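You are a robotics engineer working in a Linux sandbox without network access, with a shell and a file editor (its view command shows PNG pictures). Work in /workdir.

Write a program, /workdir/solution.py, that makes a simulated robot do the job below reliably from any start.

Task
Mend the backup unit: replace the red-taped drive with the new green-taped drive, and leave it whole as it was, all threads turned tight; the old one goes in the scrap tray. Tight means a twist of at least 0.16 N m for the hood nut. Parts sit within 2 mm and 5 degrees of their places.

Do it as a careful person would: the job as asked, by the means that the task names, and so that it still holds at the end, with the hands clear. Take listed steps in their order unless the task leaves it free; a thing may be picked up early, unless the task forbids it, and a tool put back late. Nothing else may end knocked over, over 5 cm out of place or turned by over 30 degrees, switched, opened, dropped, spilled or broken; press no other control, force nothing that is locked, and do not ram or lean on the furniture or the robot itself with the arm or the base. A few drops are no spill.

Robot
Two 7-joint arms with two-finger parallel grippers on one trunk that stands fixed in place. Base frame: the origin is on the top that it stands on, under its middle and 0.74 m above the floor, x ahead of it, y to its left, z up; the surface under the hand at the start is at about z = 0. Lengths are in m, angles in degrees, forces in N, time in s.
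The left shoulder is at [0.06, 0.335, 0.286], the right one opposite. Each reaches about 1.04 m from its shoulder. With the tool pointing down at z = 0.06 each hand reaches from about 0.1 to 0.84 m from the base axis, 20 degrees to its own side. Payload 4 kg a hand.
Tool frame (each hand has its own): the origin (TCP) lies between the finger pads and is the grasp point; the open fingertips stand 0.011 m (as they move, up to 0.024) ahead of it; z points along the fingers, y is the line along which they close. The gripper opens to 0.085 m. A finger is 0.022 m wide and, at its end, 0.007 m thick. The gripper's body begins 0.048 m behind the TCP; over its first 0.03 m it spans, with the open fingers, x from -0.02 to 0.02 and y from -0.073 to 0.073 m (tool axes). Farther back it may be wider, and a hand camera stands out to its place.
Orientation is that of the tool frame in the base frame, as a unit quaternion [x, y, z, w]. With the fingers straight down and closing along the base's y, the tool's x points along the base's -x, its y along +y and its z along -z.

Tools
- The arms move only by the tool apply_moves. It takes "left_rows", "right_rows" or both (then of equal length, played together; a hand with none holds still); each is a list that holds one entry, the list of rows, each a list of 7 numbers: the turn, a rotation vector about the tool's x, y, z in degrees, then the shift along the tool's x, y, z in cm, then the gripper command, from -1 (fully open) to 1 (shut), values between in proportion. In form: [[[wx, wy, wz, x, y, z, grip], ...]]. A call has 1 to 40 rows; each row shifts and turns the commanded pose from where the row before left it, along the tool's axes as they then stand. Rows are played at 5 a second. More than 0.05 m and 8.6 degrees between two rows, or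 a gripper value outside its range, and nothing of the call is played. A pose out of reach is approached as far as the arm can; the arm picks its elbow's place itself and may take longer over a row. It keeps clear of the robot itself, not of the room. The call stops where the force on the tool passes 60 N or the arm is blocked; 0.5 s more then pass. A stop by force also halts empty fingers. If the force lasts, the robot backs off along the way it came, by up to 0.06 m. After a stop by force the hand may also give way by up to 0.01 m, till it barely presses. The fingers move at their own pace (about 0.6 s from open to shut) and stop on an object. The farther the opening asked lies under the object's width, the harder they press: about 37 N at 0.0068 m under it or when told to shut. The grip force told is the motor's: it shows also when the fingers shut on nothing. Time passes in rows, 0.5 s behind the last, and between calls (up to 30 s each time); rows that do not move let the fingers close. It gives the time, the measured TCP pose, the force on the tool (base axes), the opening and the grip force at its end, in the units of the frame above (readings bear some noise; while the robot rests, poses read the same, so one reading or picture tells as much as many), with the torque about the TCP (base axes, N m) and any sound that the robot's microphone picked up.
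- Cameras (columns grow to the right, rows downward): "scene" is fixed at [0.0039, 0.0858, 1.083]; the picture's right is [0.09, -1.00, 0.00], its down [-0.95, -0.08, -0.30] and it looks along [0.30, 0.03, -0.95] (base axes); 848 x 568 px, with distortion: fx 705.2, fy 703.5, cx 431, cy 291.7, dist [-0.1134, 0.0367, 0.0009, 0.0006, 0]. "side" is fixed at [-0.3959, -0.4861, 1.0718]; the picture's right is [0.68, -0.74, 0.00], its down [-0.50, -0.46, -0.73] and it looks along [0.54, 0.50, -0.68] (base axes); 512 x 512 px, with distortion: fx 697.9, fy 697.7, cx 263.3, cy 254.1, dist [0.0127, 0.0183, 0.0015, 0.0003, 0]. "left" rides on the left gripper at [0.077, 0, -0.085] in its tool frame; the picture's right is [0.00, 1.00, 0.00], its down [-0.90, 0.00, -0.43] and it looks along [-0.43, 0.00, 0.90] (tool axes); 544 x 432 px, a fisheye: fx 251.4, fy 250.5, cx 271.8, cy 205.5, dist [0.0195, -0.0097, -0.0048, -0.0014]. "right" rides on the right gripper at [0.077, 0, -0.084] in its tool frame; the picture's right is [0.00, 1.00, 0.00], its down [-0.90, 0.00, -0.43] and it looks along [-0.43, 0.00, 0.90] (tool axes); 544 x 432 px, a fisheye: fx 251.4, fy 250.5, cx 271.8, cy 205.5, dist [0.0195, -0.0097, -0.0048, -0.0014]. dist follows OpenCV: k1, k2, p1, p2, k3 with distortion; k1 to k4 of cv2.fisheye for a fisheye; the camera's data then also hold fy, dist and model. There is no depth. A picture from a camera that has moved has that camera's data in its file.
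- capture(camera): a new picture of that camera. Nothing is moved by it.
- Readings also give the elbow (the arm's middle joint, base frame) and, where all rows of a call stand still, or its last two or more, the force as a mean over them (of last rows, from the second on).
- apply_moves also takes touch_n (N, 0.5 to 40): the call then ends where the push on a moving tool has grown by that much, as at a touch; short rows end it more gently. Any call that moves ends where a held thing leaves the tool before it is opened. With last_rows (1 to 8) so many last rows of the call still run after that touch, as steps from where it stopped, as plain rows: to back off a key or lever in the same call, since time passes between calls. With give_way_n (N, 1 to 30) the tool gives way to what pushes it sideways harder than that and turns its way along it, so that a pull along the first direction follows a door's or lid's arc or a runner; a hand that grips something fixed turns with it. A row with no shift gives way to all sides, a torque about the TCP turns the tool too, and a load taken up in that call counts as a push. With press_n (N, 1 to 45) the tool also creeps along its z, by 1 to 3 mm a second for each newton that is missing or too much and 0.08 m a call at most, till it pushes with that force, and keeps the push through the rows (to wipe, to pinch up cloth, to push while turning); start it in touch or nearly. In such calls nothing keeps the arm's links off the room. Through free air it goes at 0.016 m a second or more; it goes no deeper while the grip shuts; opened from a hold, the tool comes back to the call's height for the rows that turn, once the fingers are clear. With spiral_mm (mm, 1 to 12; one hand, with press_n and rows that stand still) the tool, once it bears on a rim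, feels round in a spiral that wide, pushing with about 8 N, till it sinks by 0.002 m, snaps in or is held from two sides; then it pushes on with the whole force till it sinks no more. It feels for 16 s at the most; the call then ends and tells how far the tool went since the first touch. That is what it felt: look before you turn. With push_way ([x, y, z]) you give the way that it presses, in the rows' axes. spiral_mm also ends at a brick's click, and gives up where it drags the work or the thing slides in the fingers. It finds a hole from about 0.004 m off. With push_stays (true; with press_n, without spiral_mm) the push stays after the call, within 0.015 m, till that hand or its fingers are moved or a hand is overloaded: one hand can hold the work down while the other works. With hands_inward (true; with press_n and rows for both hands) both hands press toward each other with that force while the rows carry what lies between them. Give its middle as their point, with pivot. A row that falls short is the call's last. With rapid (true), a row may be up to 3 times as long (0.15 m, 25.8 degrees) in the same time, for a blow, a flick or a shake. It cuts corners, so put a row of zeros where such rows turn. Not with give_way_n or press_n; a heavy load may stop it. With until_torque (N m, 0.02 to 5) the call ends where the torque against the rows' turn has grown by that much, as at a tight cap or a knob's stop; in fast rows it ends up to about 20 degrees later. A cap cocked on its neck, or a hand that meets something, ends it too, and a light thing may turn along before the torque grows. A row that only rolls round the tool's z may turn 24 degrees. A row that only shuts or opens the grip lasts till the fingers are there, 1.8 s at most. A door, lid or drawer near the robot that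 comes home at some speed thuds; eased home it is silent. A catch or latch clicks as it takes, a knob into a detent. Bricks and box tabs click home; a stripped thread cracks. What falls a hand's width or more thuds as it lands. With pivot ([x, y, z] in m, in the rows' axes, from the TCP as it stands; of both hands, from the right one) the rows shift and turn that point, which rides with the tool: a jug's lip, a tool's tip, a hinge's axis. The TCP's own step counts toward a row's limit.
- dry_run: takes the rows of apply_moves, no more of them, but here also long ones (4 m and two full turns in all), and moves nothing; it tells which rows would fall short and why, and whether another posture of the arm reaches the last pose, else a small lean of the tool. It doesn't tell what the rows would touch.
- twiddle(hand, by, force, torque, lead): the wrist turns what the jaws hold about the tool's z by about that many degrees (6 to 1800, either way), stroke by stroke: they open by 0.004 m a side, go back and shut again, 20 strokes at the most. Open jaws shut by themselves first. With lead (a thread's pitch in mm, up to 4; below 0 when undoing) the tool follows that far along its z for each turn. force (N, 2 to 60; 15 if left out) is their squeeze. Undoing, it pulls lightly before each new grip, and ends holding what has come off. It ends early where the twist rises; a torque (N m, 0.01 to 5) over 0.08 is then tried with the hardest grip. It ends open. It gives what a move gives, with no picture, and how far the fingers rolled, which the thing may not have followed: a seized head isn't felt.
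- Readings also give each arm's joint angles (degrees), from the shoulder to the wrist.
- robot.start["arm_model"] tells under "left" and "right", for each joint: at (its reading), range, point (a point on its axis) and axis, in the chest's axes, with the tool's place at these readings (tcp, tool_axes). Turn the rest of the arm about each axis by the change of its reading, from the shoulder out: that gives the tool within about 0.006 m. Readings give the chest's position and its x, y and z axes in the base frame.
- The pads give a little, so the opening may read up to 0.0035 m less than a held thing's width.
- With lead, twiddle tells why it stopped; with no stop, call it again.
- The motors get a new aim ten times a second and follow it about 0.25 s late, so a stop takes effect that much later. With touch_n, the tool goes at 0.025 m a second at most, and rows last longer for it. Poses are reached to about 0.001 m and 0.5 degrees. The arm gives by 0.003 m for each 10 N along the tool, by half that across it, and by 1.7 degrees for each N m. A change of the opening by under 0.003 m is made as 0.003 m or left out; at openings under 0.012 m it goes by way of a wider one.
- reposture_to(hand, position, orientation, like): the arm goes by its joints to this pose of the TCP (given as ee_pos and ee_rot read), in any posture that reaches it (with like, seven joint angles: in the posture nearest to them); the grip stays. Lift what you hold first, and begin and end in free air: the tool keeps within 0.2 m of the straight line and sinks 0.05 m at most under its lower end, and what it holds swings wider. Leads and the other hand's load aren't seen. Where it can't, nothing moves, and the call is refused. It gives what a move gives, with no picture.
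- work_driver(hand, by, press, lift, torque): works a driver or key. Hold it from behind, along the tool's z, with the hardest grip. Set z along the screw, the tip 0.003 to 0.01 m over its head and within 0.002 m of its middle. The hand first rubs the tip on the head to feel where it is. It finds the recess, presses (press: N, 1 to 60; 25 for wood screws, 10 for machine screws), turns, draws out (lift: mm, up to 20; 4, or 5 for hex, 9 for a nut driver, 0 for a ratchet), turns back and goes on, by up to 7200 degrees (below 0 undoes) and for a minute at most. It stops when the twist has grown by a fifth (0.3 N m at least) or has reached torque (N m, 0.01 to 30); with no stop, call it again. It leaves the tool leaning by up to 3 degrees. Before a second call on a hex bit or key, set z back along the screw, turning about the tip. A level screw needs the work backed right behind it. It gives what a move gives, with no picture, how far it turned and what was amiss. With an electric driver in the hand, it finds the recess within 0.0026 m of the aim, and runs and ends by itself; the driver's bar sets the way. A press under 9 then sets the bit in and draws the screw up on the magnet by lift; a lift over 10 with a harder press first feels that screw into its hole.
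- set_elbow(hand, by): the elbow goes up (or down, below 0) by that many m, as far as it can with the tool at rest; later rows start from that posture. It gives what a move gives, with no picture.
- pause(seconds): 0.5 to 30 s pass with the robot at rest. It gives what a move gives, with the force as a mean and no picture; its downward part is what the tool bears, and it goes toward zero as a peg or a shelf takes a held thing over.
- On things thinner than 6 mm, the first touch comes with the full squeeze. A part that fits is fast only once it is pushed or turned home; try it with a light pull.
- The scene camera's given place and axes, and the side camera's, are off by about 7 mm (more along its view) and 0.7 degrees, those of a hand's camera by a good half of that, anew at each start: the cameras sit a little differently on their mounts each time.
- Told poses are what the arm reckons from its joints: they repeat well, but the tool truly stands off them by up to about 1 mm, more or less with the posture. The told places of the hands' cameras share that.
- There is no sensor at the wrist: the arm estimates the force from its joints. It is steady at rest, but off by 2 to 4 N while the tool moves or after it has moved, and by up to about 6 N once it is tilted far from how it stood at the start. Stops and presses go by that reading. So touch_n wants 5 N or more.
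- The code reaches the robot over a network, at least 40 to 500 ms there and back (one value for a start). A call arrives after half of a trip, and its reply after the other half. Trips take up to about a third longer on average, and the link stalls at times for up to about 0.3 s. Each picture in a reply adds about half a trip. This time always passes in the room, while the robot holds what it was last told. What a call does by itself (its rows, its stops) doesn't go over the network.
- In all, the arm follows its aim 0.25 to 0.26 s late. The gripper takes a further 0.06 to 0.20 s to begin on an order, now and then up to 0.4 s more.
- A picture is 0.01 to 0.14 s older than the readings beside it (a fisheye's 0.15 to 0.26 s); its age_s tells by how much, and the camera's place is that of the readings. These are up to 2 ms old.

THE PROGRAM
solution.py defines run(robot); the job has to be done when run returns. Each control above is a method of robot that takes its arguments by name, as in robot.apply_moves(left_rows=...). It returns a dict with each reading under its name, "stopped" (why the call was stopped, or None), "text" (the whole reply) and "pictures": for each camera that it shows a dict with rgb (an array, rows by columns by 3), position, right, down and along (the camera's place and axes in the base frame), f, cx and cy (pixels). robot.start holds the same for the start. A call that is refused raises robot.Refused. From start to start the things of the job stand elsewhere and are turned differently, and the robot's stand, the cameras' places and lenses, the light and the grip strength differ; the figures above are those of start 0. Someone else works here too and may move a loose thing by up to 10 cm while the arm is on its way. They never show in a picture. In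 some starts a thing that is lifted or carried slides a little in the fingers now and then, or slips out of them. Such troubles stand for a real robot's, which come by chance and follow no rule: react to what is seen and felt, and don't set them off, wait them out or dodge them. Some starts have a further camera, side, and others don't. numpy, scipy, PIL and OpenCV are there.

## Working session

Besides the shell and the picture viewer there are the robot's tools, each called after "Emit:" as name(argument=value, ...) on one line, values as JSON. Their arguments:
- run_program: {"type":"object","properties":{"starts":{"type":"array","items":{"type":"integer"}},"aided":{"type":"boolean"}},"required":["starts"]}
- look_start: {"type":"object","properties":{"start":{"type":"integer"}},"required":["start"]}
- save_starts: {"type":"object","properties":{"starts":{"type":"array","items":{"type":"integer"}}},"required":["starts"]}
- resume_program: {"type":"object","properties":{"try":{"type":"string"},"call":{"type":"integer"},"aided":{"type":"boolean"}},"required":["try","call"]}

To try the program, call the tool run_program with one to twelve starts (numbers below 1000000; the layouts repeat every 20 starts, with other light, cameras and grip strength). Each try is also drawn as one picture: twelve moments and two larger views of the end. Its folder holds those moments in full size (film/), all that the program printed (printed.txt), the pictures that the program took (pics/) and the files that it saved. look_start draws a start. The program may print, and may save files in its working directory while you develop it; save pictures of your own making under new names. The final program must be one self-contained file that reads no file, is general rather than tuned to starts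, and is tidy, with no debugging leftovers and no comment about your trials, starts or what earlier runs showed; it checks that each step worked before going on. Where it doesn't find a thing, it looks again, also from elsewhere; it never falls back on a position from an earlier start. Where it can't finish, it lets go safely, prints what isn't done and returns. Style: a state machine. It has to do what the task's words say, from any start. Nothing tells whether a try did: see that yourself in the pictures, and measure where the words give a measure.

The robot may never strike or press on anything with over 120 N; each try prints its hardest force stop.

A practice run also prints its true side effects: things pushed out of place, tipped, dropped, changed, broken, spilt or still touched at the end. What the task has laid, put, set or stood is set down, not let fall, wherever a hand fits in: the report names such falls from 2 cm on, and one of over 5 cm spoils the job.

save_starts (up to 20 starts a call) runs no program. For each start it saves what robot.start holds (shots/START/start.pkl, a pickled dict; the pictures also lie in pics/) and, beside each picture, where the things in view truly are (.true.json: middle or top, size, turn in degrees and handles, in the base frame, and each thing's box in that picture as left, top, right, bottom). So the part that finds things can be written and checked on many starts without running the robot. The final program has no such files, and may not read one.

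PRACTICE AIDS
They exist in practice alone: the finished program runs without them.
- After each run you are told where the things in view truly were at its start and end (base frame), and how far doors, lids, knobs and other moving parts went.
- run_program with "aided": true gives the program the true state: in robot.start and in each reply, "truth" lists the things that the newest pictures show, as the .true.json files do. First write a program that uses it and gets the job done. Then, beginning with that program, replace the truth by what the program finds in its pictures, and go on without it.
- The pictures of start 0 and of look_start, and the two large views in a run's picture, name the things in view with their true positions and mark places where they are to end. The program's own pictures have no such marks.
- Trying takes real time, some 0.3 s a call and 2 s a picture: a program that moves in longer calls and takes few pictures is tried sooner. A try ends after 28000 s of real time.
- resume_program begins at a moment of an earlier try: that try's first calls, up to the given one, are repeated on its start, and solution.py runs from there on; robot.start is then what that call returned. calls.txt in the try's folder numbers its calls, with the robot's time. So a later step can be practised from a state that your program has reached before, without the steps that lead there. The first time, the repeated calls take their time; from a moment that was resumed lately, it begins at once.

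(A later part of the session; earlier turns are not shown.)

```bash
cd /workdir && wc -l src/*.py && cat mk.sh && cat ed.py && cat src/a_geometry.py src/b_models.py
```

```text
  194 src/a_geometry.py
  193 src/b_models.py
  337 src/c_vision.py
  139 src/d_arm.py
  368 src/e_bench.py
  396 src/f_job.py
 1627 total
#!/bin/bash
# mk.sh final -> clean file; mk.sh [extra dev files] -> with the logging wrapper
cd /workdir
if [ "$1" = final ]; then cat src/[a-f]_*.py > solution.py; else cat src/[a-f]_*.py dev/wrap.py "$@" > solution.py; fi
python3 -c "import solution"
def sub(f, old, new, count=1):
    f = '/workdir/' + f; s = open(f).read()
    assert old in s, (f, old[:70])
    open(f, 'w').write(s.replace(old, new) if count == 0 else s.replace(old, new, count))
def between(f, start, end, new):
    f = '/workdir/' + f; s = open(f).read()
    i = s.index(start); j = s.index(end, i + 1) if end else len(s)
    open(f, 'w').write(s[:i] + new + s[j:])
A, B, C, D, E, F = ['src/' + n + '.py' for n in 'a_geometry b_models c_vision d_arm e_bench f_job'.split()]
"""Mend the backup unit: swap the red-taped drive for the green-taped one.

One arm does the work, guided by its hand camera. Every part is a small model of
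painted faces and boxes: the faces are fitted to pictures to get the part's pose,
the boxes keep grasps and paths clear. A state machine takes the unit apart and
puts it together; each state looks first, so it can be entered again after a mishap.

Poses are 4 x 4 matrices in metres. A part's frame has its origin under the middle
of its foot, z up, and y along the line on which the fingers close on it.
"""
import itertools
import re
from enum import Enum, auto

import cv2
import numpy as np
from scipy.optimize import least_squares
from scipy.spatial.transform import Rotation

MM = 0.001
UP = np.array([0.0, 0.0, 1.0])

BOARD_TOP = 8 * MM
STUD_X = 66 * MM
STUD_TOP = 145 * MM
BAY_FLOOR = 20 * MM
BAR_SEAT = 120 * MM
HOOD_SEAT = 86 * MM
NUT_SEAT = 133 * MM
NUT_HEIGHT = 16 * MM
DRIVE_LENGTH = 100 * MM
TRAY_FLOOR = 4 * MM


class Mishap(Exception):
    """A step did not work, so its state has to look again and try anew."""


# ---------------------------------------------------------------- poses and boxes

def shift(x=0.0, y=0.0, z=0.0):
    pose = np.eye(4)
    pose[:3, 3] = x, y, z
    return pose


def turn(axis, degrees):
    pose = np.eye(4)
    pose[:3, :3] = Rotation.from_euler(axis, degrees, degrees=True).as_matrix()
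    return pose


def upright(x, y, z, degrees):
    return shift(x, y, z) @ turn('z', degrees)


def raised(pose, by):
    return shift(z=by) @ pose


def nudges(steps):
    """Poses from rows of (shift, rotation vector in radians)."""
    steps = np.asarray(steps, float)
    poses = np.zeros(steps.shape[:-1] + (4, 4))
    poses[..., :3, :3] = Rotation.from_rotvec(steps[..., 3:]).as_matrix()
    poses[..., :3, 3] = steps[..., :3]
    poses[..., 3, 3] = 1.0
    return poses


def step_of(pose):
    return np.r_[pose[:3, 3], Rotation.from_matrix(pose[:3, :3]).as_rotvec()]


def spread(x, y, z, about_x, about_y, about_z):
    """How far a pose may be off, from millimetres and degrees; x is toward the camera's side, z up."""
    return np.r_[np.array([x, y, z]) * MM, np.radians([about_x, about_y, about_z])] + 1e-6


def inverse(pose):
    return np.linalg.inv(pose)


def rotated(pose, vectors):
    return vectors @ np.swapaxes(pose[..., :3, :3], -1, -2)


def placed(pose, points):
    return rotated(pose, points) + pose[..., None, :3, 3]


def normalised(vectors):
    return vectors / (np.linalg.norm(vectors, axis=-1, keepdims=True) + 1e-12)


def heading(pose):
    return np.degrees(np.arctan2(pose[1, 0], pose[0, 0]))


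def facing(tool):
    """The heading of the camera side of a tool that points down or at a slant."""
    return np.degrees(np.arctan2(tool[0, 1], -tool[1, 1]))


def lean(pose):
    """Degrees between a frame's z and straight up."""
    return np.degrees(np.arccos(np.clip(pose[2, 2], -1, 1)))


def wrapped(degrees, middle=0.0):
    return (degrees - middle + 180) % 360 - 180 + middle


def apart(a, b):
    """Level distance between two poses."""
    return np.linalg.norm(a[:2, 3] - b[:2, 3])


FINGERS_DOWN = turn('x', 180)


class Boxes:
    """A set of oriented boxes."""

    def __init__(self, frames, halves):
        self.frames = np.reshape(frames, (-1, 4, 4))
        self.halves = np.reshape(halves, (-1, 3))

    @classmethod
    def of(cls, *spans):
        """Boxes from (x0, x1, y0, y1, z0, z1) in millimetres."""
        spans = np.reshape(spans, (-1, 3, 2)) * MM
        return cls([shift(*middle) for middle in spans.mean(2)], np.abs(np.diff(spans)) / 2)

    def __add__(self, other):
        return Boxes(np.r_[self.frames, other.frames], np.r_[self.halves, other.halves])

    def at(self, pose):
        return Boxes(pose @ self.frames, self.halves)

    def corners(self):
        signs = np.array(list(itertools.product((-1, 1), repeat=3)))
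        return placed(self.frames, signs * self.halves[:, None]).reshape(-1, 3)

    def bottom(self):
        return self.corners()[:, 2].min()

    def gap(self, other):
        """A lower bound of the distance to another set; below zero where they overlap."""
        if not len(other.halves):
            return np.inf
        mine, theirs = np.broadcast_arrays(np.swapaxes(self.frames[:, None, :3, :3], -1, -2),
                                           np.swapaxes(other.frames[None, :, :3, :3], -1, -2))
        across = np.cross(mine[:, :, :, None], theirs[:, :, None]).reshape(*mine.shape[:2], 9, 3)
        axes = np.concatenate([mine, theirs, normalised(across)], axis=2)
        between = self.frames[:, None, :3, 3] - other.frames[None, :, :3, 3]
        gaps = np.abs(axes @ between[..., None])
        gaps -= np.abs(axes @ np.swapaxes(mine, -1, -2)) @ self.halves[:, None, :, None]
        gaps -= np.abs(axes @ np.swapaxes(theirs, -1, -2)) @ other.halves[None, :, :, None]
        gaps[np.linalg.norm(axes, axis=-1) < 0.5] = -np.inf
        return gaps.max(axis=(2, 3)).min()

    def depth(self, origin, rays):
        """Distance along each ray to the first box that it meets."""
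        nearest = np.full(rays.shape[:-1], np.inf, np.float32)
        for frame, half in zip(self.frames, self.halves):
            start = (origin - frame[:3, 3]) @ frame[:3, :3]
            slope = rays @ frame[:3, :3] + 1e-9
            a, b = (-half - start) / slope, (half - start) / slope
            enter, leave = np.minimum(a, b).max(-1), np.maximum(a, b).min(-1)
            nearest = np.where((enter < leave) & (enter > 0), np.minimum(nearest, enter), nearest)
        return nearest


NOTHING = Boxes([], [])


def fingertip(opening):
    """How far the fingertips stand ahead of the TCP."""
    return np.interp(opening / MM, [22, 40, 70, 85], [23.8, 22.3, 16, 11]) * MM


def hand_boxes(opening):
    """Fingers, linkage, body, wrist and camera in the tool frame."""
    side, tip = opening / MM / 2, fingertip(opening) / MM
    spans = [(-20, 20, -73, 73, -78, -48), (-38, 38, -60, 60, -140, -78),
             (-47, 47, -47, 47, -330, -140), (40, 100, -22, 22, -120, -72)]
    for sign in (-1, 1):
        spans += [(-11, 11, sign * side, sign * (side + 7.5), tip - 38, tip),
                  (-12, 12, sign * side, sign * (side + 16), tip - 46, tip - 19),
                  (-19, 19, sign * (side - 8), sign * (side + 31), -50, tip - 44)]
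    return Boxes.of(*spans)


# ---------------------------------------------------------------- models of the parts

class Face:
    """A flat painted patch: points inside it, and points on its outline with their way out."""

    def __init__(self, paint, middle, normal, area, inside, rim, outward, weight, key, sharp):
        self.paint, self.middle, self.normal = paint, np.array(middle, float), np.array(normal, float)
        self.area, self.inside, self.rim, self.outward = area, inside, rim, outward
        self.weight, self.key, self.sharp = weight, key, sharp

    @classmethod
    def rectangle(cls, paint, span, side, weight=1.0, key=False, sharp=True, corner=2.0):
        """span is (x0, x1, y0, y1, z0, z1) in millimetres, flat along one axis."""
        span = np.reshape(span, (3, 2)) * MM
        middle, half = span.mean(1), np.abs(np.diff(span))[:, 0] / 2
        flat = int(np.argmin(half))
        a, b = [axis for axis in range(3) if axis != flat]
        axes = np.eye(3)

        def cells(length, step):
            count = int(np.clip(round(2 * length / step), 2, 12))
            return ((np.arange(count) + 0.5) / count * 2 - 1) * length

        step = np.sqrt(half[a] * half[b]) / 2.5
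        inside = [middle + i * axes[a] + j * axes[b]
                  for i in cells(half[a], step) for j in cells(half[b], step)]
        rim, outward = [], []
        for (along, across), sign in itertools.product(((a, b), (b, a)), (-1, 1)):
            for i in cells(max(half[along] - corner * MM, MM), 2 * MM):
                rim.append(middle + i * axes[along] + sign * half[across] * axes[across])
                outward.append(sign * axes[across])
        return cls(paint, middle, side * axes[flat], 4 * half[a] * half[b], np.array(inside),
                   np.array(rim), np.array(outward), weight, key, sharp)

    @classmethod
    def disc(cls, paint, x, z, radius, side, weight=1.0, key=False, count=32):
        middle, radius = np.array([x, 0, z]) * MM, radius * MM
        angles = np.linspace(0, 2 * np.pi, count, endpoint=False)
        outward = np.c_[np.cos(angles), np.sin(angles), np.zeros(count)]
        inside = middle + radius * np.r_[0.5 * outward[::4], 0.8 * outward[1::2]]
        return cls(paint, middle, side * UP, np.pi * radius ** 2, inside,
                   middle + radius * outward, outward, weight, key, True)

    @classmethod
    def hole(cls, x, z, radius, side):
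        """The edge of a hole, seen from the face around it."""
        face = cls.disc('dark', x, z, radius, side, weight=0.0, count=16)
        face.inside = face.rim + 2.5 * MM * face.outward
        face.outward = -face.outward
        return face

    def at(self, pose):
        return Face(self.paint, placed(pose, self.middle[None])[0], rotated(pose, self.normal),
                    self.area, placed(pose, self.inside), placed(pose, self.rim),
                    rotated(pose, self.outward), self.weight, self.key, self.sharp)


class Model:
    """What a part looks like, the room it takes, and the ways in which it can rest."""

    def __init__(self, faces, boxes, rests=(np.eye(4),), twins=(np.eye(4),)):
        self.faces, self.boxes, self.rests, self.twins = faces, boxes, rests, twins
        corners = boxes.corners()
        self.middle = (corners.min(0) + corners.max(0)) / 2
        points, normals, paints, weights = [], [], [], []
        for face in faces:
            groups = [(face.inside, face.weight * face.area)] if face.weight else []
            if face.key:
                around = (face.rim + 3 * MM * face.outward)[::2]
                groups.append((around, -0.5 * face.weight * face.area))
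            for group, weight in groups:
                points += list(group)
                normals += [face.normal] * len(group)
                paints += [PAINTS.index(face.paint)] * len(group)
                weights += [weight / len(group)] * len(group)
        self.points, self.normals = np.array(points), np.array(normals)
        self.paints, self.weights = np.array(paints), np.array(weights)

    def middle_at(self, pose):
        return placed(pose, self.middle[None])[..., 0, :]

    def resting(self, rest, degrees, level):
        """The pose in which the part rests at a level, with its middle over the origin."""
        pose = turn('z', degrees) @ rest
        return shift(*-self.middle_at(pose)[:2], level - self.boxes.at(pose).bottom()) @ pose


PAINTS = ('teal', 'green', 'red', 'orange', 'brass', 'dull brass', 'white', 'dark')


def flipped(height):
    return shift(z=height) @ turn('x', 180)


def drive_model(tape):
    rectangle = Face.rectangle
    faces = [rectangle(tape, (-4.7, 4.7, 14, 34, 100, 100), 1, 6, key=True),
             rectangle(tape, (-4.7, 4.7, -34, -14, 100, 100), 1, 6, key=True),
             rectangle('dark', (-4, 4, -13, 13, 100, 100), 1, 2, sharp=False),
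             rectangle('green', (5, 5, -30, 30, 9, 51.5), 1, 1, key=True),
             rectangle('dark', (5, 5, -34, 34, 53, 100), 1, 0.4),
             rectangle(tape, (-5, -5, -27, 27, 78, 92), -1, 2, key=True),
             rectangle('white', (-5, -5, -33, 33, 6, 76), -1, 0.6, sharp=False)]
    label = rectangle('white', (-5, -5, -34, 34, 5, 99), -1, 0.0, corner=5)
    return Model(faces + [label], Boxes.of((-5, 5, -35, 35, 0, 100)),
                 rests=(np.eye(4), turn('y', 90), turn('y', -90), turn('x', 90), turn('x', -90)))


def nut_model():
    wall = Face.rectangle('dull brass', (11, 11, -4.5, 4.5, 0, 16), 1, 0.5, sharp=False)
    wall.inside = wall.inside[::5]
    faces = [Face.disc('brass', 0, 16, 11.5, 1, key=True), Face.disc('brass', 0, 0, 11.5, -1, key=True)]
    for z, side in ((16, 1), (0, -1)):
        faces.append(Face.hole(0, z, 2.5, side))
    faces += [wall.at(turn('z', angle)) for angle in range(0, 360, 45)]
    return Model(faces, Boxes.of((-11.3, 11.3, -11.3, 11.3, 0, 16)),
                 rests=(np.eye(4), turn('y', 90)), twins=[turn('z', angle) @ side for angle in range(0, 180, 30)
                                                          for side in (np.eye(4), flipped(NUT_HEIGHT))])


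def hood_model():
    rectangle = Face.rectangle
    faces = [rectangle('white', (-29.5, 29.5, -8, 8, 74, 74), 1, 5, key=True),
             rectangle('dark', (-78, 78, -46, 46, 47, 47), 1, 0.4),
             Face.hole(66, 47, 3, 1), Face.hole(-66, 47, 3, 1)]
    for sign in (-1, 1):
        faces += [rectangle('dark', (-78, 78, sign * 46, sign * 46, 0, 47), sign, 0.3, sharp=False),
                  rectangle('dark', (sign * 78, sign * 78, -46, 46, 0, 47), sign, 0.3, sharp=False)]
    return Model(faces, Boxes.of((-78, 78, -46, 46, 0, 47), (-30, 30, -8, 8, 47, 74)),
                 rests=(np.eye(4), turn('x', 90)), twins=(np.eye(4), turn('z', 180)))


def bar_model():
    faces = []
    for z, sign in ((10, 1), (0, -1)):
        faces += [Face.rectangle('orange', (-73, 73, -12, 12, z, z), sign, key=True, corner=4),
                  Face.rectangle('orange', (-73, 73, sign * 12, sign * 12, 0, 10), sign, 0.7, sharp=False),
                  Face.hole(66, z, 3.2, sign), Face.hole(-66, z, 3.2, sign)]
    twins = [a @ b for a in (np.eye(4), flipped(10 * MM)) for b in (np.eye(4), turn('z', 180))]
    return Model(faces, Boxes.of((-73, 73, -12, 12, 0, 10)), rests=(np.eye(4), turn('x', 90)), twins=twins)


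def tray_model():
    opening = Face.rectangle('red', (-80, 80, -62.5, 62.5, 35, 35), 1, key=True, corner=14)
    boxes = Boxes.of((-80, 80, -62.5, 62.5, 0, 4), (-80, 80, 59, 62.5, 0, 35), (-80, 80, -62.5, -59, 0, 35),
                     (76.5, 80, -62.5, 62.5, 0, 35), (-80, -76.5, -62.5, 62.5, 0, 35))
    return Model([opening], boxes, twins=(np.eye(4), turn('z', 180)))


def rim_model():
    strips = []
    for sign in (-1, 1):
        strips += [(-75, 75, sign * 43.5, sign * 46, 86, 86), (sign * 75.5, sign * 78, -43, 43, 86, 86)]
    return Model([Face.rectangle('white', strip, 1, key=True) for strip in strips], CASE)


HOLDER = Boxes.of((-14, 14, -44, 44, 0, 38))
CASE = Boxes.of((-78, 78, -46, 46, 0, 86), (-87, 87, -55, 55, 0, 24),
                (62, 70, -4, 4, 86, 145), (-70, -62, -4, 4, 86, 145))
DRIVE_ROW = Boxes.of((-50, 50, -35, 35, 86, 120))
OLD_DRIVE, NEW_DRIVE = drive_model('red'), drive_model('green')
NUT, HOOD, BAR, TRAY, RIM = nut_model(), hood_model(), bar_model(), tray_model(), rim_model()
NUT_TOP = Model(NUT.faces[:1], NUT.boxes)
CLOSED_UNIT = Model([face.at(shift(z=HOOD_SEAT)) for face in HOOD.faces[:2]]
                    + [Face.disc('brass', x, 149, 11.5, 1, 8, key=True) for x in (-66, 66)], CASE)


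class Grip:
    """A way to hold a part, from millimetres and degrees in its frame.

    The fingertips reach (x, z) with the hand leaning by pitch; across turns all that about z.
    """

    def __init__(self, x, z, pitch, width, opening, across=0):
        self.width, self.opening = width * MM, opening * MM
        self.from_top = pitch == across == 0
        self.tool = (turn('z', across) @ shift(x * MM, 0, z * MM) @ turn('y', pitch)
                     @ FINGERS_DOWN @ shift(z=-fingertip(self.width)))


SIDES = (1, -1)
NUT_GRIPS = ([Grip(0, 2.7, 0, 22, 36)]
             + [Grip(-2 * side, 9.5, 45 * side, 22, 36) for side in SIDES]
             + [Grip(-8 * side, 8, 90 * side, 22, 36) for side in SIDES])
HOOD_GRIPS = [Grip(0, 51, 0, 16, 40)] + [Grip(2 * side, 58, 45 * side, 59, 80, across=90) for side in SIDES]
BAR_GRIPS = [Grip(x, 1.8, 0, 24, 42) for x in (0, 25, -25)]
DRIVE_GRIPS = ([Grip(0, 71, 0, 70, 85)]
               + [Grip(4.2 * side, z, pitch * side, 70, 85) for z, pitch in ((66, 45), (82, 45), (34, 135))
                  for side in SIDES]
               + [Grip(-3.5 * side, z, 90 * side, 70, 85) for z in (50, 30, 70) for side in SIDES]
               + [Grip(12 * side, 68, 45 * side, 10, 30, across=90) for side in SIDES])
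```

```bash
cd /workdir && cat src/c_vision.py src/d_arm.py
```

```text
# ---------------------------------------------------------------- vision

BOARD_COLOUR = np.array([103.0, 165.0, 172.0])


def ramp(values, zero, one):
    return np.clip((values - zero) / (one - zero), 0, 1)


def paint_maps(rgb):
    """How much each pixel looks like each of PAINTS, with the board as the colour reference."""
    image = rgb.astype(np.float32)
    hue, saturation, value = cv2.split(cv2.cvtColor(image / 255, cv2.COLOR_RGB2HSV))
    board = (np.abs(hue - 178) < 22) & (saturation > 0.25) & (value > 0.25)
    if board.mean() > 0.01:
        image *= (BOARD_COLOUR / np.median(image[board], axis=0)).astype(np.float32)
    hue, saturation, value = cv2.split(cv2.cvtColor(image / 255, cv2.COLOR_RGB2HSV))

    def tint(middle, width, least):
        near = ramp(np.abs(wrapped(hue - middle)), width + 5, width - 5)
        return near * ramp(saturation, least - 0.07, least + 0.07) * ramp(value, 0.08, 0.14)

    pale = ramp(saturation, 0.25, 0.15)
    yellow = tint(45, 24, 0.25)
    maps = {'teal': tint(183, 15, 0.22) * ramp(value, 0.25, 0.35),
            'green': tint(130, 28, 0.22),
            'red': tint(0, 15, 0.4),
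            'orange': tint(40, 18, 0.3),
            'brass': np.maximum(tint(48, 28, 0.12) * ramp(value, 0.3, 0.45), pale * ramp(value, 0.85, 0.95)),
            'dull brass': yellow,
            'white': pale * ramp(value, 0.42, 0.55),
            'dark': ramp(value, 0.48, 0.4) * np.maximum(pale, ramp(value, 0.2, 0.13))}
    return np.dstack([maps[name] for name in PAINTS]).astype(np.float32)


def told_camera(picture):
    frame = shift(*picture['position'])
    frame[:3, :3] = Rotation.from_matrix(np.c_[picture['right'], picture['down'], picture['along']]).as_matrix()
    return frame


class View:
    """One picture with its camera, which sits at mount in the frame that carries it."""

    def __init__(self, picture, carrier, mount):
        self.picture, self.carrier, self.frame = picture, carrier, carrier @ mount
        self.rgb = picture['rgb'].astype(np.float32)
        self.paints = paint_maps(picture['rgb'])
        self.focal = np.array([picture['f'], picture.get('fy', picture['f'])])
        self.centre = np.array([picture['cx'], picture['cy']])
        self.size = np.array(self.rgb.shape[1::-1])
        self.depth = None

    @property
    def origin(self):
        return self.frame[:3, 3]

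    def bend(self, angle):
        """Distance from the picture's centre, in focal lengths, of a ray at this angle."""
        k = self.picture.get('dist', np.zeros(5))
        if self.picture.get('model') == 'fisheye':
            square = angle * angle
            return angle * (1 + square * (k[0] + square * (k[1] + square * (k[2] + square * k[3]))))
        radius = np.tan(np.minimum(angle, 0.9))
        return radius * (1 + radius ** 2 * (k[0] + radius ** 2 * k[1]))

    def project(self, points):
        local = (points - self.origin) @ self.frame[:3, :3]
        radius = np.hypot(local[..., 0], local[..., 1]) + 1e-12
        scale = self.bend(np.minimum(np.arctan2(radius, local[..., 2]), 1.5)) / radius
        return local[..., :2] * scale[..., None] * self.focal + self.centre

    def rays(self, pixels):
        offset = (pixels - self.centre) / self.focal
        radius = np.linalg.norm(offset, axis=-1, keepdims=True) + 1e-12
        angles = np.linspace(0, 1.5, 300)
        angle = np.interp(radius, self.bend(angles), angles)
        return np.concatenate([offset / radius * np.sin(angle), np.cos(angle)], -1) @ self.frame[:3, :3].T

    def mask(self, boxes):
        """From now on, take what lies behind these boxes as hidden."""
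        pixels = np.dstack(np.meshgrid(np.arange(0, self.size[0], 3), np.arange(0, self.size[1], 3))) + 1.0
        depth = boxes.depth(self.origin, self.rays(pixels))
        depth[np.linalg.norm((pixels - self.centre) / self.focal, axis=-1) > 1.05] = 0
        self.depth = depth

    def lookup(self, points):
        """Each point's pixel as (row, column), and whether the camera can see it."""
        pixels = np.rint(self.project(points)).astype(int)
        seen = ((pixels > 1) & (pixels < self.size - 2)).all(-1)
        column, row = np.moveaxis(np.clip(pixels, 0, self.size - 1), -1, 0)
        if self.depth is not None:
            seen &= np.linalg.norm(points - self.origin, axis=-1) < self.depth[row // 3, column // 3] + 6 * MM
        return row, column, seen

    def colours(self, pixels):
        return cv2.remap(self.rgb, pixels.astype(np.float32), None, cv2.INTER_LINEAR)

    def blobs(self, paint, most=14):
        """Rays to the middles of the largest patches of a paint."""
        region = (self.paints[..., PAINTS.index(paint)] > 0.5).astype(np.uint8)
        _, _, stats, middles = cv2.connectedComponentsWithStats(cv2.morphologyEx(region, cv2.MORPH_OPEN, np.ones((2, 2))))
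        order = 1 + np.argsort(-stats[1:, cv2.CC_STAT_AREA])[:most]
        return self.rays(middles[order[stats[order, cv2.CC_STAT_AREA] >= 12]])


def evidence(model, poses, views):
    """For each pose: the painted area that agrees less that which doesn't, and the area in sight."""
    points, normals = placed(poses, model.points), rotated(poses, model.normals)
    score, in_sight = 0.0, 0.0
    for view in views:
        row, column, seen = view.lookup(points)
        squarely = np.maximum((normals * normalised(view.origin - points)).sum(-1), 0) * seen
        paint = view.paints[row, column, model.paints]
        score += (squarely * model.weights * np.where(model.weights > 0, 2 * paint - 1, 2 * paint)).sum(-1)
        in_sight += (squarely * np.maximum(model.weights, 0)).sum(-1)
    return score, in_sight


def pivot_of(model, pose, views):
    """The frame in which a part's pose is varied: at its middle, turned like the hand."""
    return upright(*model.middle_at(pose), facing(views[0].carrier))


def climb(model, pose, views, width, rounds=9, tries=120):
    """Improve a pose's evidence by ever narrower random steps."""
    random = np.random.default_rng(0)
    pivot = pivot_of(model, pose, views)
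    mean, best, best_score = np.zeros(6), pose, -np.inf
    for _ in range(rounds):
        steps = mean + width * np.r_[np.zeros((1, 6)), random.standard_normal((tries, 6))]
        poses = pivot @ nudges(steps) @ (inverse(pivot) @ pose)
        scores = evidence(model, poses, views)[0]
        scores -= 0.02 * np.abs(scores).max() * np.linalg.norm(steps[:, 3:], axis=1)
        elite = np.argsort(-scores)[:tries // 8]
        mean, width = steps[elite].mean(0), 0.75 * steps[elite].std(0) + 0.15 * width
        if scores[elite[0]] > best_score:
            best, best_score = poses[elite[0]], scores[elite[0]]
    return best


def find_edges(model, pose, view, reach):
    """Look across the model's outlines for the true edges.

    Gives the outline points that were found, their pixels, the directions across the
    edge, and the number of points that were looked for.
    """
    found, wanted = [], 0
    for face in model.faces:
        seen_face = face.at(pose)
        if not face.sharp or seen_face.normal @ normalised(view.origin - seen_face.middle) < 0.22:
            continue
        seen, inner = view.lookup(seen_face.rim)[2], view.lookup(seen_face.inside)[2]
        if seen.sum() < 3 or inner.sum() < 3:
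            continue
        rim, outward = seen_face.rim[seen], seen_face.outward[seen]
        pixels = view.project(rim)
        along = view.project(rim + 0.1 * MM * np.cross(seen_face.normal, outward)) - pixels
        across = normalised(along[:, ::-1] * [1, -1])
        across *= np.sign((across * (view.project(rim + 0.1 * MM * outward) - pixels)).sum(1))[:, None]
        span = max(2.0, reach * view.focal[0] / np.linalg.norm(view.origin - seen_face.middle))
        offsets = np.arange(-span - 2, span + 2.01, 0.25)
        own = np.median(view.colours(view.project(seen_face.inside[inner])[None])[0], axis=0)
        change = np.linalg.norm(view.colours(pixels[:, None] + across[:, None] * offsets[:, None]) - own, axis=2)
        change = cv2.GaussianBlur(change, (9, 1), 2.0)
        rise = change[:, 8:] - change[:, :-8]
        pure = ramp(change[:, :-8] / (change[:, 8:] + 1), 0.95, 0.6)
        merit = np.sqrt(np.maximum(rise, 0)) * pure * np.exp(-0.4 * (offsets[4:-4] / span) ** 2)
        rows, peak = np.arange(len(rim)), np.argmax(merit, axis=1)
        nearby = np.clip(peak[:, None] + np.arange(-4, 5), 0, rise.shape[1] - 1)
        mass = np.maximum(rise[rows[:, None], nearby], 0) ** 4 + 1e-9
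        offset = (offsets[4:-4][nearby] * mass).sum(1) / mass.sum(1)
        good = (rise[rows, peak] > 12) & (pure[rows, peak] > 0.3) & (np.abs(offset) < span)
        found.append(np.c_[face.rim[seen], pixels + across * offset[:, None], across][good])
        wanted += len(rim)
    found = np.concatenate(found) if found else np.zeros((0, 7))
    return found[:, :3], found[:, 3:5], found[:, 5:], wanted


def fit_edges(model, pose, views, width, prior):
    """Fit a pose to the outlines; width says how far it may lie from the prior.

    A seventh unknown takes up how much blur swells or shrinks every face.
    Gives the pose and the share of the outline that lies on an edge.
    """
    pivot = pivot_of(model, prior, views)
    local = inverse(pivot) @ prior
    state, share = np.r_[step_of(inverse(pivot) @ pose @ inverse(local)) / width, 0.0], 0.0
    probes = np.r_[np.zeros((1, 7)), 0.01 * np.eye(7)]
    for reach in (2.5 * MM, 1.5 * MM, MM):
        edges = [find_edges(model, pose, view, reach) for view in views]
        if sum(len(edge[0]) for edge in edges) < 8:
            return pose, 0.0
        for tolerance in (2.0, 1.2, 0.7, 0.6, 0.6):
            states = state + probes
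            poses = pivot @ nudges(states[:, :6] * width) @ local
            misses = np.hstack([((view.project(placed(poses, points)) - pixels) * across).sum(-1)
                                for view, (points, pixels, across, _) in zip(views, edges)]) + 0.2 * states[:, 6:]
            slopes = (misses[1:] - misses[0]) / 0.01
            weighted = slopes * 0.5 / (tolerance ** 2 + misses[0] ** 2)
            state = state - np.linalg.solve(weighted @ slopes.T + np.eye(7), weighted @ misses[0] + state)
        pose = pivot @ nudges(state[:6] * width) @ local
        share = (np.abs(misses[0]) < 0.9).sum() / sum(edge[3] for edge in edges)
    return pose, share


def guesses(model, views, heights, rests):
    """Poses in which a key face of the model lies on a patch of its paint."""
    poses = []
    headings = np.array([turn('z', angle) for angle in range(0, 360, 15)])
    for view, rest in itertools.product(views, rests):
        lift = -model.boxes.at(rest).bottom()
        for face in model.faces:
            if not face.key or rotated(rest, face.normal)[2] < -0.1:
                continue
            rays = view.blobs(face.paint)
            rays = rays[rays[:, 2] < -0.3]
            turned = headings @ rest
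            offsets = rotated(turned, face.middle[None])[:, 0]
            for height in heights:
                hits = view.origin + rays * ((height + lift + offsets[0, 2] - view.origin[2]) / rays[:, 2:])
                batch = np.tile(turned, (len(hits), 1, 1, 1))
                batch[..., :3, 3] = hits[:, None] - offsets
                poses.append(batch.reshape(-1, 4, 4))
    return np.concatenate(poses)


def best_apart(model, poses, views, count):
    """The best few of many poses, leaving out those that are like a better one."""
    if not len(poses):
        return []
    scores = np.concatenate([evidence(model, chunk, views)[0] for chunk in np.array_split(poses, len(poses) // 500 + 1)])
    middles, chosen = model.middle_at(poses), []
    while len(chosen) < count and scores.max() > -np.inf:
        best = np.argmax(scores)
        chosen.append(poses[best])
        alike = np.abs(poses[:, 2, :3] @ poses[best, 2, :3]) > 0.7
        scores[alike & (np.linalg.norm(middles - middles[best], axis=1) < 25 * MM)] = -np.inf
    return chosen




def refine(model, guess, views, width):
    """Fit a pose near a guess. Gives the pose and its quality, which is 1 at best."""
    fits = []
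    for start in (guess, climb(model, guess, views, width)):
        pose, on_edges = fit_edges(model, start, views, width, guess)
        score, in_sight = evidence(model, pose[None], views)
        fits.append((pose, min(on_edges, 0.5 + 0.5 * score[0] / (in_sight[0] + 1e-9))))
    return fits[1] if fits[1][1] > fits[0][1] + 0.03 else fits[0]


def settled(model, pose, levels):
    """The resting pose that is nearest to a pose, at one of the levels if it is near one."""
    up = pose[2, :3]
    rests = [twin[:3, :3] @ rest[2, :3] for rest in model.rests for twin in model.twins]
    nearest = rotated(pose, max(rests, key=lambda rest: rest @ up))
    axis = np.cross(nearest, UP)
    middle = shift(*model.middle_at(pose))
    tilt = nudges(np.r_[0, 0, 0, normalised(axis) * np.arccos(np.clip(nearest[2], -1, 1))])
    pose = middle @ tilt @ inverse(middle) @ pose
    drop = min((level - model.boxes.at(pose).bottom() for level in levels), key=abs)
    return raised(pose, drop) if abs(drop) < 4 * MM else pose


def calibrated(mount, unit, sightings):
    """The camera's mount and the unit's pose that best explain (view, point on the unit, pixel)s.

    Also gives the mean miss in pixels.
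    """
    width = np.r_[spread(4, 4, 10, 0.7, 0.7, 0.7), 0.02, 0.02, 3.0]

    def poses(state):
        step = state * width
        return mount @ nudges(step[:6]), unit @ upright(step[6], step[7], 0, step[8])

    def misses(state):
        trial_mount, trial_unit = poses(state)
        for view, _, _ in sightings:
            view.frame = view.carrier @ trial_mount
        return np.concatenate([view.project(placed(trial_unit, point))[0] - pixel
                               for view, point, pixel in sightings])

    state = least_squares(lambda state: np.r_[misses(state) / 0.4, state], np.zeros(9), loss='soft_l1').x
    return (*poses(state), np.abs(misses(state)).mean())


def nut_sightings(unit, view):
    """Where the middles of the two nuts on the closed unit lie in a picture."""
    unit, _ = refine(CLOSED_UNIT, unit, [view], spread(4, 4, 5, 0, 0, 2))
    for x in (-STUD_X, STUD_X):
        pose, quality = refine(NUT_TOP, unit @ shift(x, 0, NUT_SEAT), [view], spread(2, 2, 3, 0, 0, 0))
        if quality > 0.7 and view.lookup(NUT_TOP.faces[0].at(pose).rim)[2].all():
            top = np.array([[0, 0, NUT_HEIGHT]])
            yield view, top + [x, 0, NUT_SEAT], view.project(placed(pose, top))[0]


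class Board:
    """The teal work board: a map of where it is bare, in the unit's frame."""

    CELL, CELLS = 4 * MM, 250

    def __init__(self, unit, views):
        self.unit = unit
        ticks = (np.arange(self.CELLS) - self.CELLS // 2) * self.CELL
        grid = np.dstack(np.meshgrid(ticks, ticks, BOARD_TOP, indexing='ij'))
        bare = np.zeros(grid.shape[:2], bool)
        for view in views:
            row, column, seen = view.lookup(placed(unit, grid))
            bare |= seen & (view.paints[row, column, PAINTS.index('teal')] > 0.5)
        bare = cv2.morphologyEx(bare.astype(np.uint8), cv2.MORPH_OPEN, np.ones((3, 3)))
        _, labels, stats, _ = cv2.connectedComponentsWithStats(bare)
        bare = (stats[labels, cv2.CC_STAT_AREA] > 400) & (bare > 0)
        if not bare.any():
            raise Mishap('the work board is not in sight')
        self.room = cv2.distanceTransform(bare.astype(np.uint8), cv2.DIST_L2, 5) * self.CELL
        self.places = placed(unit, grid[::2, ::2][bare[::2, ::2]])
        self.low, self.high = np.percentile(grid[bare][:, :2], [0.5, 99.5], axis=0)
        (x0, y0), (x1, y1) = self.low / MM, self.high / MM
        self.boxes = Boxes.of((x0, x1, y0, y1, 0, BOARD_TOP / MM), (-900, 900, -900, 900, -20, 0)).at(unit)
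        self.beyond = Boxes.of((x0, x1, y0 - 300, y0 - 45, 0, 270), (x0, x1, y1 + 60, y1 + 300, 0, 270)).at(unit)

    def room_at(self, points):
        """How far the board is bare around each point."""
        cells = np.rint(placed(inverse(self.unit), points)[..., :2] / self.CELL).astype(int) + self.CELLS // 2
        return self.room[tuple(np.moveaxis(np.clip(cells, 0, self.CELLS - 1), -1, 0))]

    def overhang(self, points):
        """How far each point lies beyond the board's edge."""
        local = placed(inverse(self.unit), points)[..., :2]
        return np.maximum(np.maximum(self.low - local, local - self.high).max(-1), 0)

    def roomiest(self):
        """The place with most bare board around it that the arm reaches well."""
        places = self.places[np.linalg.norm(self.places[:, :2] - SHOULDERS['right'][:2], axis=1) < 0.55]
        return places[np.argmax(self.room_at(places))]


# ---------------------------------------------------------------- the arm

FULL_OPENING = 85 * MM
SHOULDERS = {'right': np.array([0.06, -0.335, 0.286]), 'left': np.array([0.06, 0.335, 0.286])}
WRIST = np.array([[0.0, 0.0, -0.31]])
FAST, STEADY, GENTLE = 40 * MM, 5 * MM, 2.5 * MM  # per row
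TOUCH = 7.0


def from_shoulder(tool, side='right'):
    return placed(tool, WRIST)[0] - SHOULDERS[side]


def bearing(tool, side='right'):
    x, y, _ = from_shoulder(tool, side)
    return np.degrees(np.arctan2(y, x))


def in_reach(tool, spare=0.0):
    """A quick test of whether the right arm can take a pose, clear of the left arm's column."""
    return (lean(tool) > 118 and 0.26 + spare < np.linalg.norm(from_shoulder(tool)) < 0.71 - spare
            and abs(wrapped(facing(tool) - bearing(tool))) < 145
            and np.linalg.norm(from_shoulder(tool, 'left')[:2]) > 0.17 + 2 * spare)


def within_reach(tool):
    """The pose, moved level toward or away from the shoulder as far as that takes."""
    way = from_shoulder(tool)
    span = np.clip(np.linalg.norm(way), 0.27, 0.70)
    level = np.sqrt(max(span ** 2 - way[2] ** 2, 0.01))
    return shift(*way[:2] * (level / np.linalg.norm(way[:2]) - 1)) @ tool


class Arm:
    """One arm with its gripper and camera, moved by poses instead of rows."""

    def __init__(self, robot, side):
        self.robot, self.side = robot, side
        self.read(robot.start)
        self.aim, self.asked_opening = self.pose, FULL_OPENING
        self.told_mount = inverse(self.pose) @ told_camera(robot.start['pictures'][side])
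        self.mount = self.told_mount

    def read(self, reply):
        self.reply = reply
        self.pose = shift(*reply[f'{self.side}_ee_pos'])
        self.pose[:3, :3] = Rotation.from_quat(reply[f'{self.side}_ee_rot']).as_matrix()
        self.opening = reply[f'{self.side}_grip_width']
        self.roll = reply[f'{self.side}_joint angles'][-1]

    def order(self, control, **arguments):
        """Use a control that moves the arm by itself. Gives the reason why it stopped."""
        self.read(control(hand=self.side, **arguments))
        self.aim = self.pose
        return self.reply['stopped'] or ''

    def path(self, targets, stride):
        """Poses through the targets, a row apart, turning the way that the wrist has room for."""
        last, roll = self.aim, self.roll
        for target in targets:
            swing = wrapped(facing(target) - facing(last))
            roll += swing - wrapped(bearing(target, self.side) - bearing(last, self.side))
            if abs(roll) > 190 and abs(swing) > 10:
                swing, roll = swing - np.copysign(360, roll), roll - np.copysign(360, roll)
            tilt = step_of(inverse(last) @ turn('z', -swing) @ target) * [0, 0, 0, 1, 1, 1]
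            way = target[:3, 3] - last[:3, 3]
            count = int(max(np.linalg.norm(way) / stride, (abs(swing) + np.degrees(np.linalg.norm(tilt))) / 8)) + 1
            for share in np.arange(1, count + 1) / count:
                pose = turn('z', share * swing) @ last @ nudges(share * tilt)
                pose[:3, 3] = last[:3, 3] + share * way
                yield pose
            last = target

    def rows(self, targets, stride):
        poses = [self.aim, *self.path(targets, stride)]
        steps = [step_of(inverse(before) @ after) for before, after in zip(poses, poses[1:])]
        grip = 1 - 2 * self.asked_opening / FULL_OPENING
        return [np.r_[np.degrees(step[3:]), 100 * step[:3], grip].tolist() for step in steps]

    def play(self, rows, **options):
        """Gives the reason if the rows were stopped."""
        for first in range(0, len(rows), 40):
            self.read(self.robot.apply_moves(**{f'{self.side}_rows': [rows[first:first + 40]]}, **options))
            if self.reply['stopped']:
                break
        stopped = self.reply['stopped'] or ''
        if stopped or options:
            self.aim = self.pose
        if 'left the tool' in stopped:
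            raise Mishap('the part slipped out of the fingers')
        return stopped

    def go(self, *targets, stride=FAST):
        """Move through free air. After contact the commanded pose is not known, so a second try may follow."""
        for way in (targets, targets[-1:]):
            stopped = self.play(self.rows(way, stride))
            miss = step_of(inverse(targets[-1]) @ self.pose)
            if not stopped and np.linalg.norm(miss[:3]) < 5 * MM and np.linalg.norm(miss[3:]) < np.radians(3):
                self.aim = targets[-1] @ nudges(0.4 * miss)
                return
            self.aim = self.pose
            if stopped:
                break
        raise Mishap(f'the arm did not get there ({stopped or "out of reach"})')

    def settle(self, target):
        """Move to a pose and take out what the joints' friction leaves."""
        self.go(target, stride=2 * STEADY)
        for _ in range(3):
            miss = step_of(inverse(target) @ self.pose)
            if np.linalg.norm(miss[:2]) < 0.35 * MM and np.linalg.norm(miss[3:]) < np.radians(0.35):
                break
            self.go(target)

    def feel(self, target, stride=GENTLE):
        """Move until the tool touches something. Tells whether it did."""
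        return bool(self.play(self.rows([target], stride), touch_n=TOUCH))

    def press(self, force, rows, **options):
        self.play(self.rows([self.aim] * rows, FAST), press_n=force, **options)

    def open_to(self, opening):
        self.asked_opening = opening
        self.play(self.rows([self.aim], FAST))

    def can_follow(self, *targets):
        rows = self.rows(targets, 3 * FAST)[:40]
        return 'every row is in reach' in self.robot.dry_run(**{f'{self.side}_rows': [rows]})['text']

    def heard(self, sound):
        return any(line.startswith('heard') and sound in line for line in self.reply['text'].splitlines())

    def look(self):
        picture = self.robot.capture(camera=self.side)['pictures'][self.side]
        carrier = told_camera(picture) @ inverse(self.told_mount)
        carrier[:3, 3] = self.pose[:3, 3]
        return View(picture, carrier, self.mount)
```

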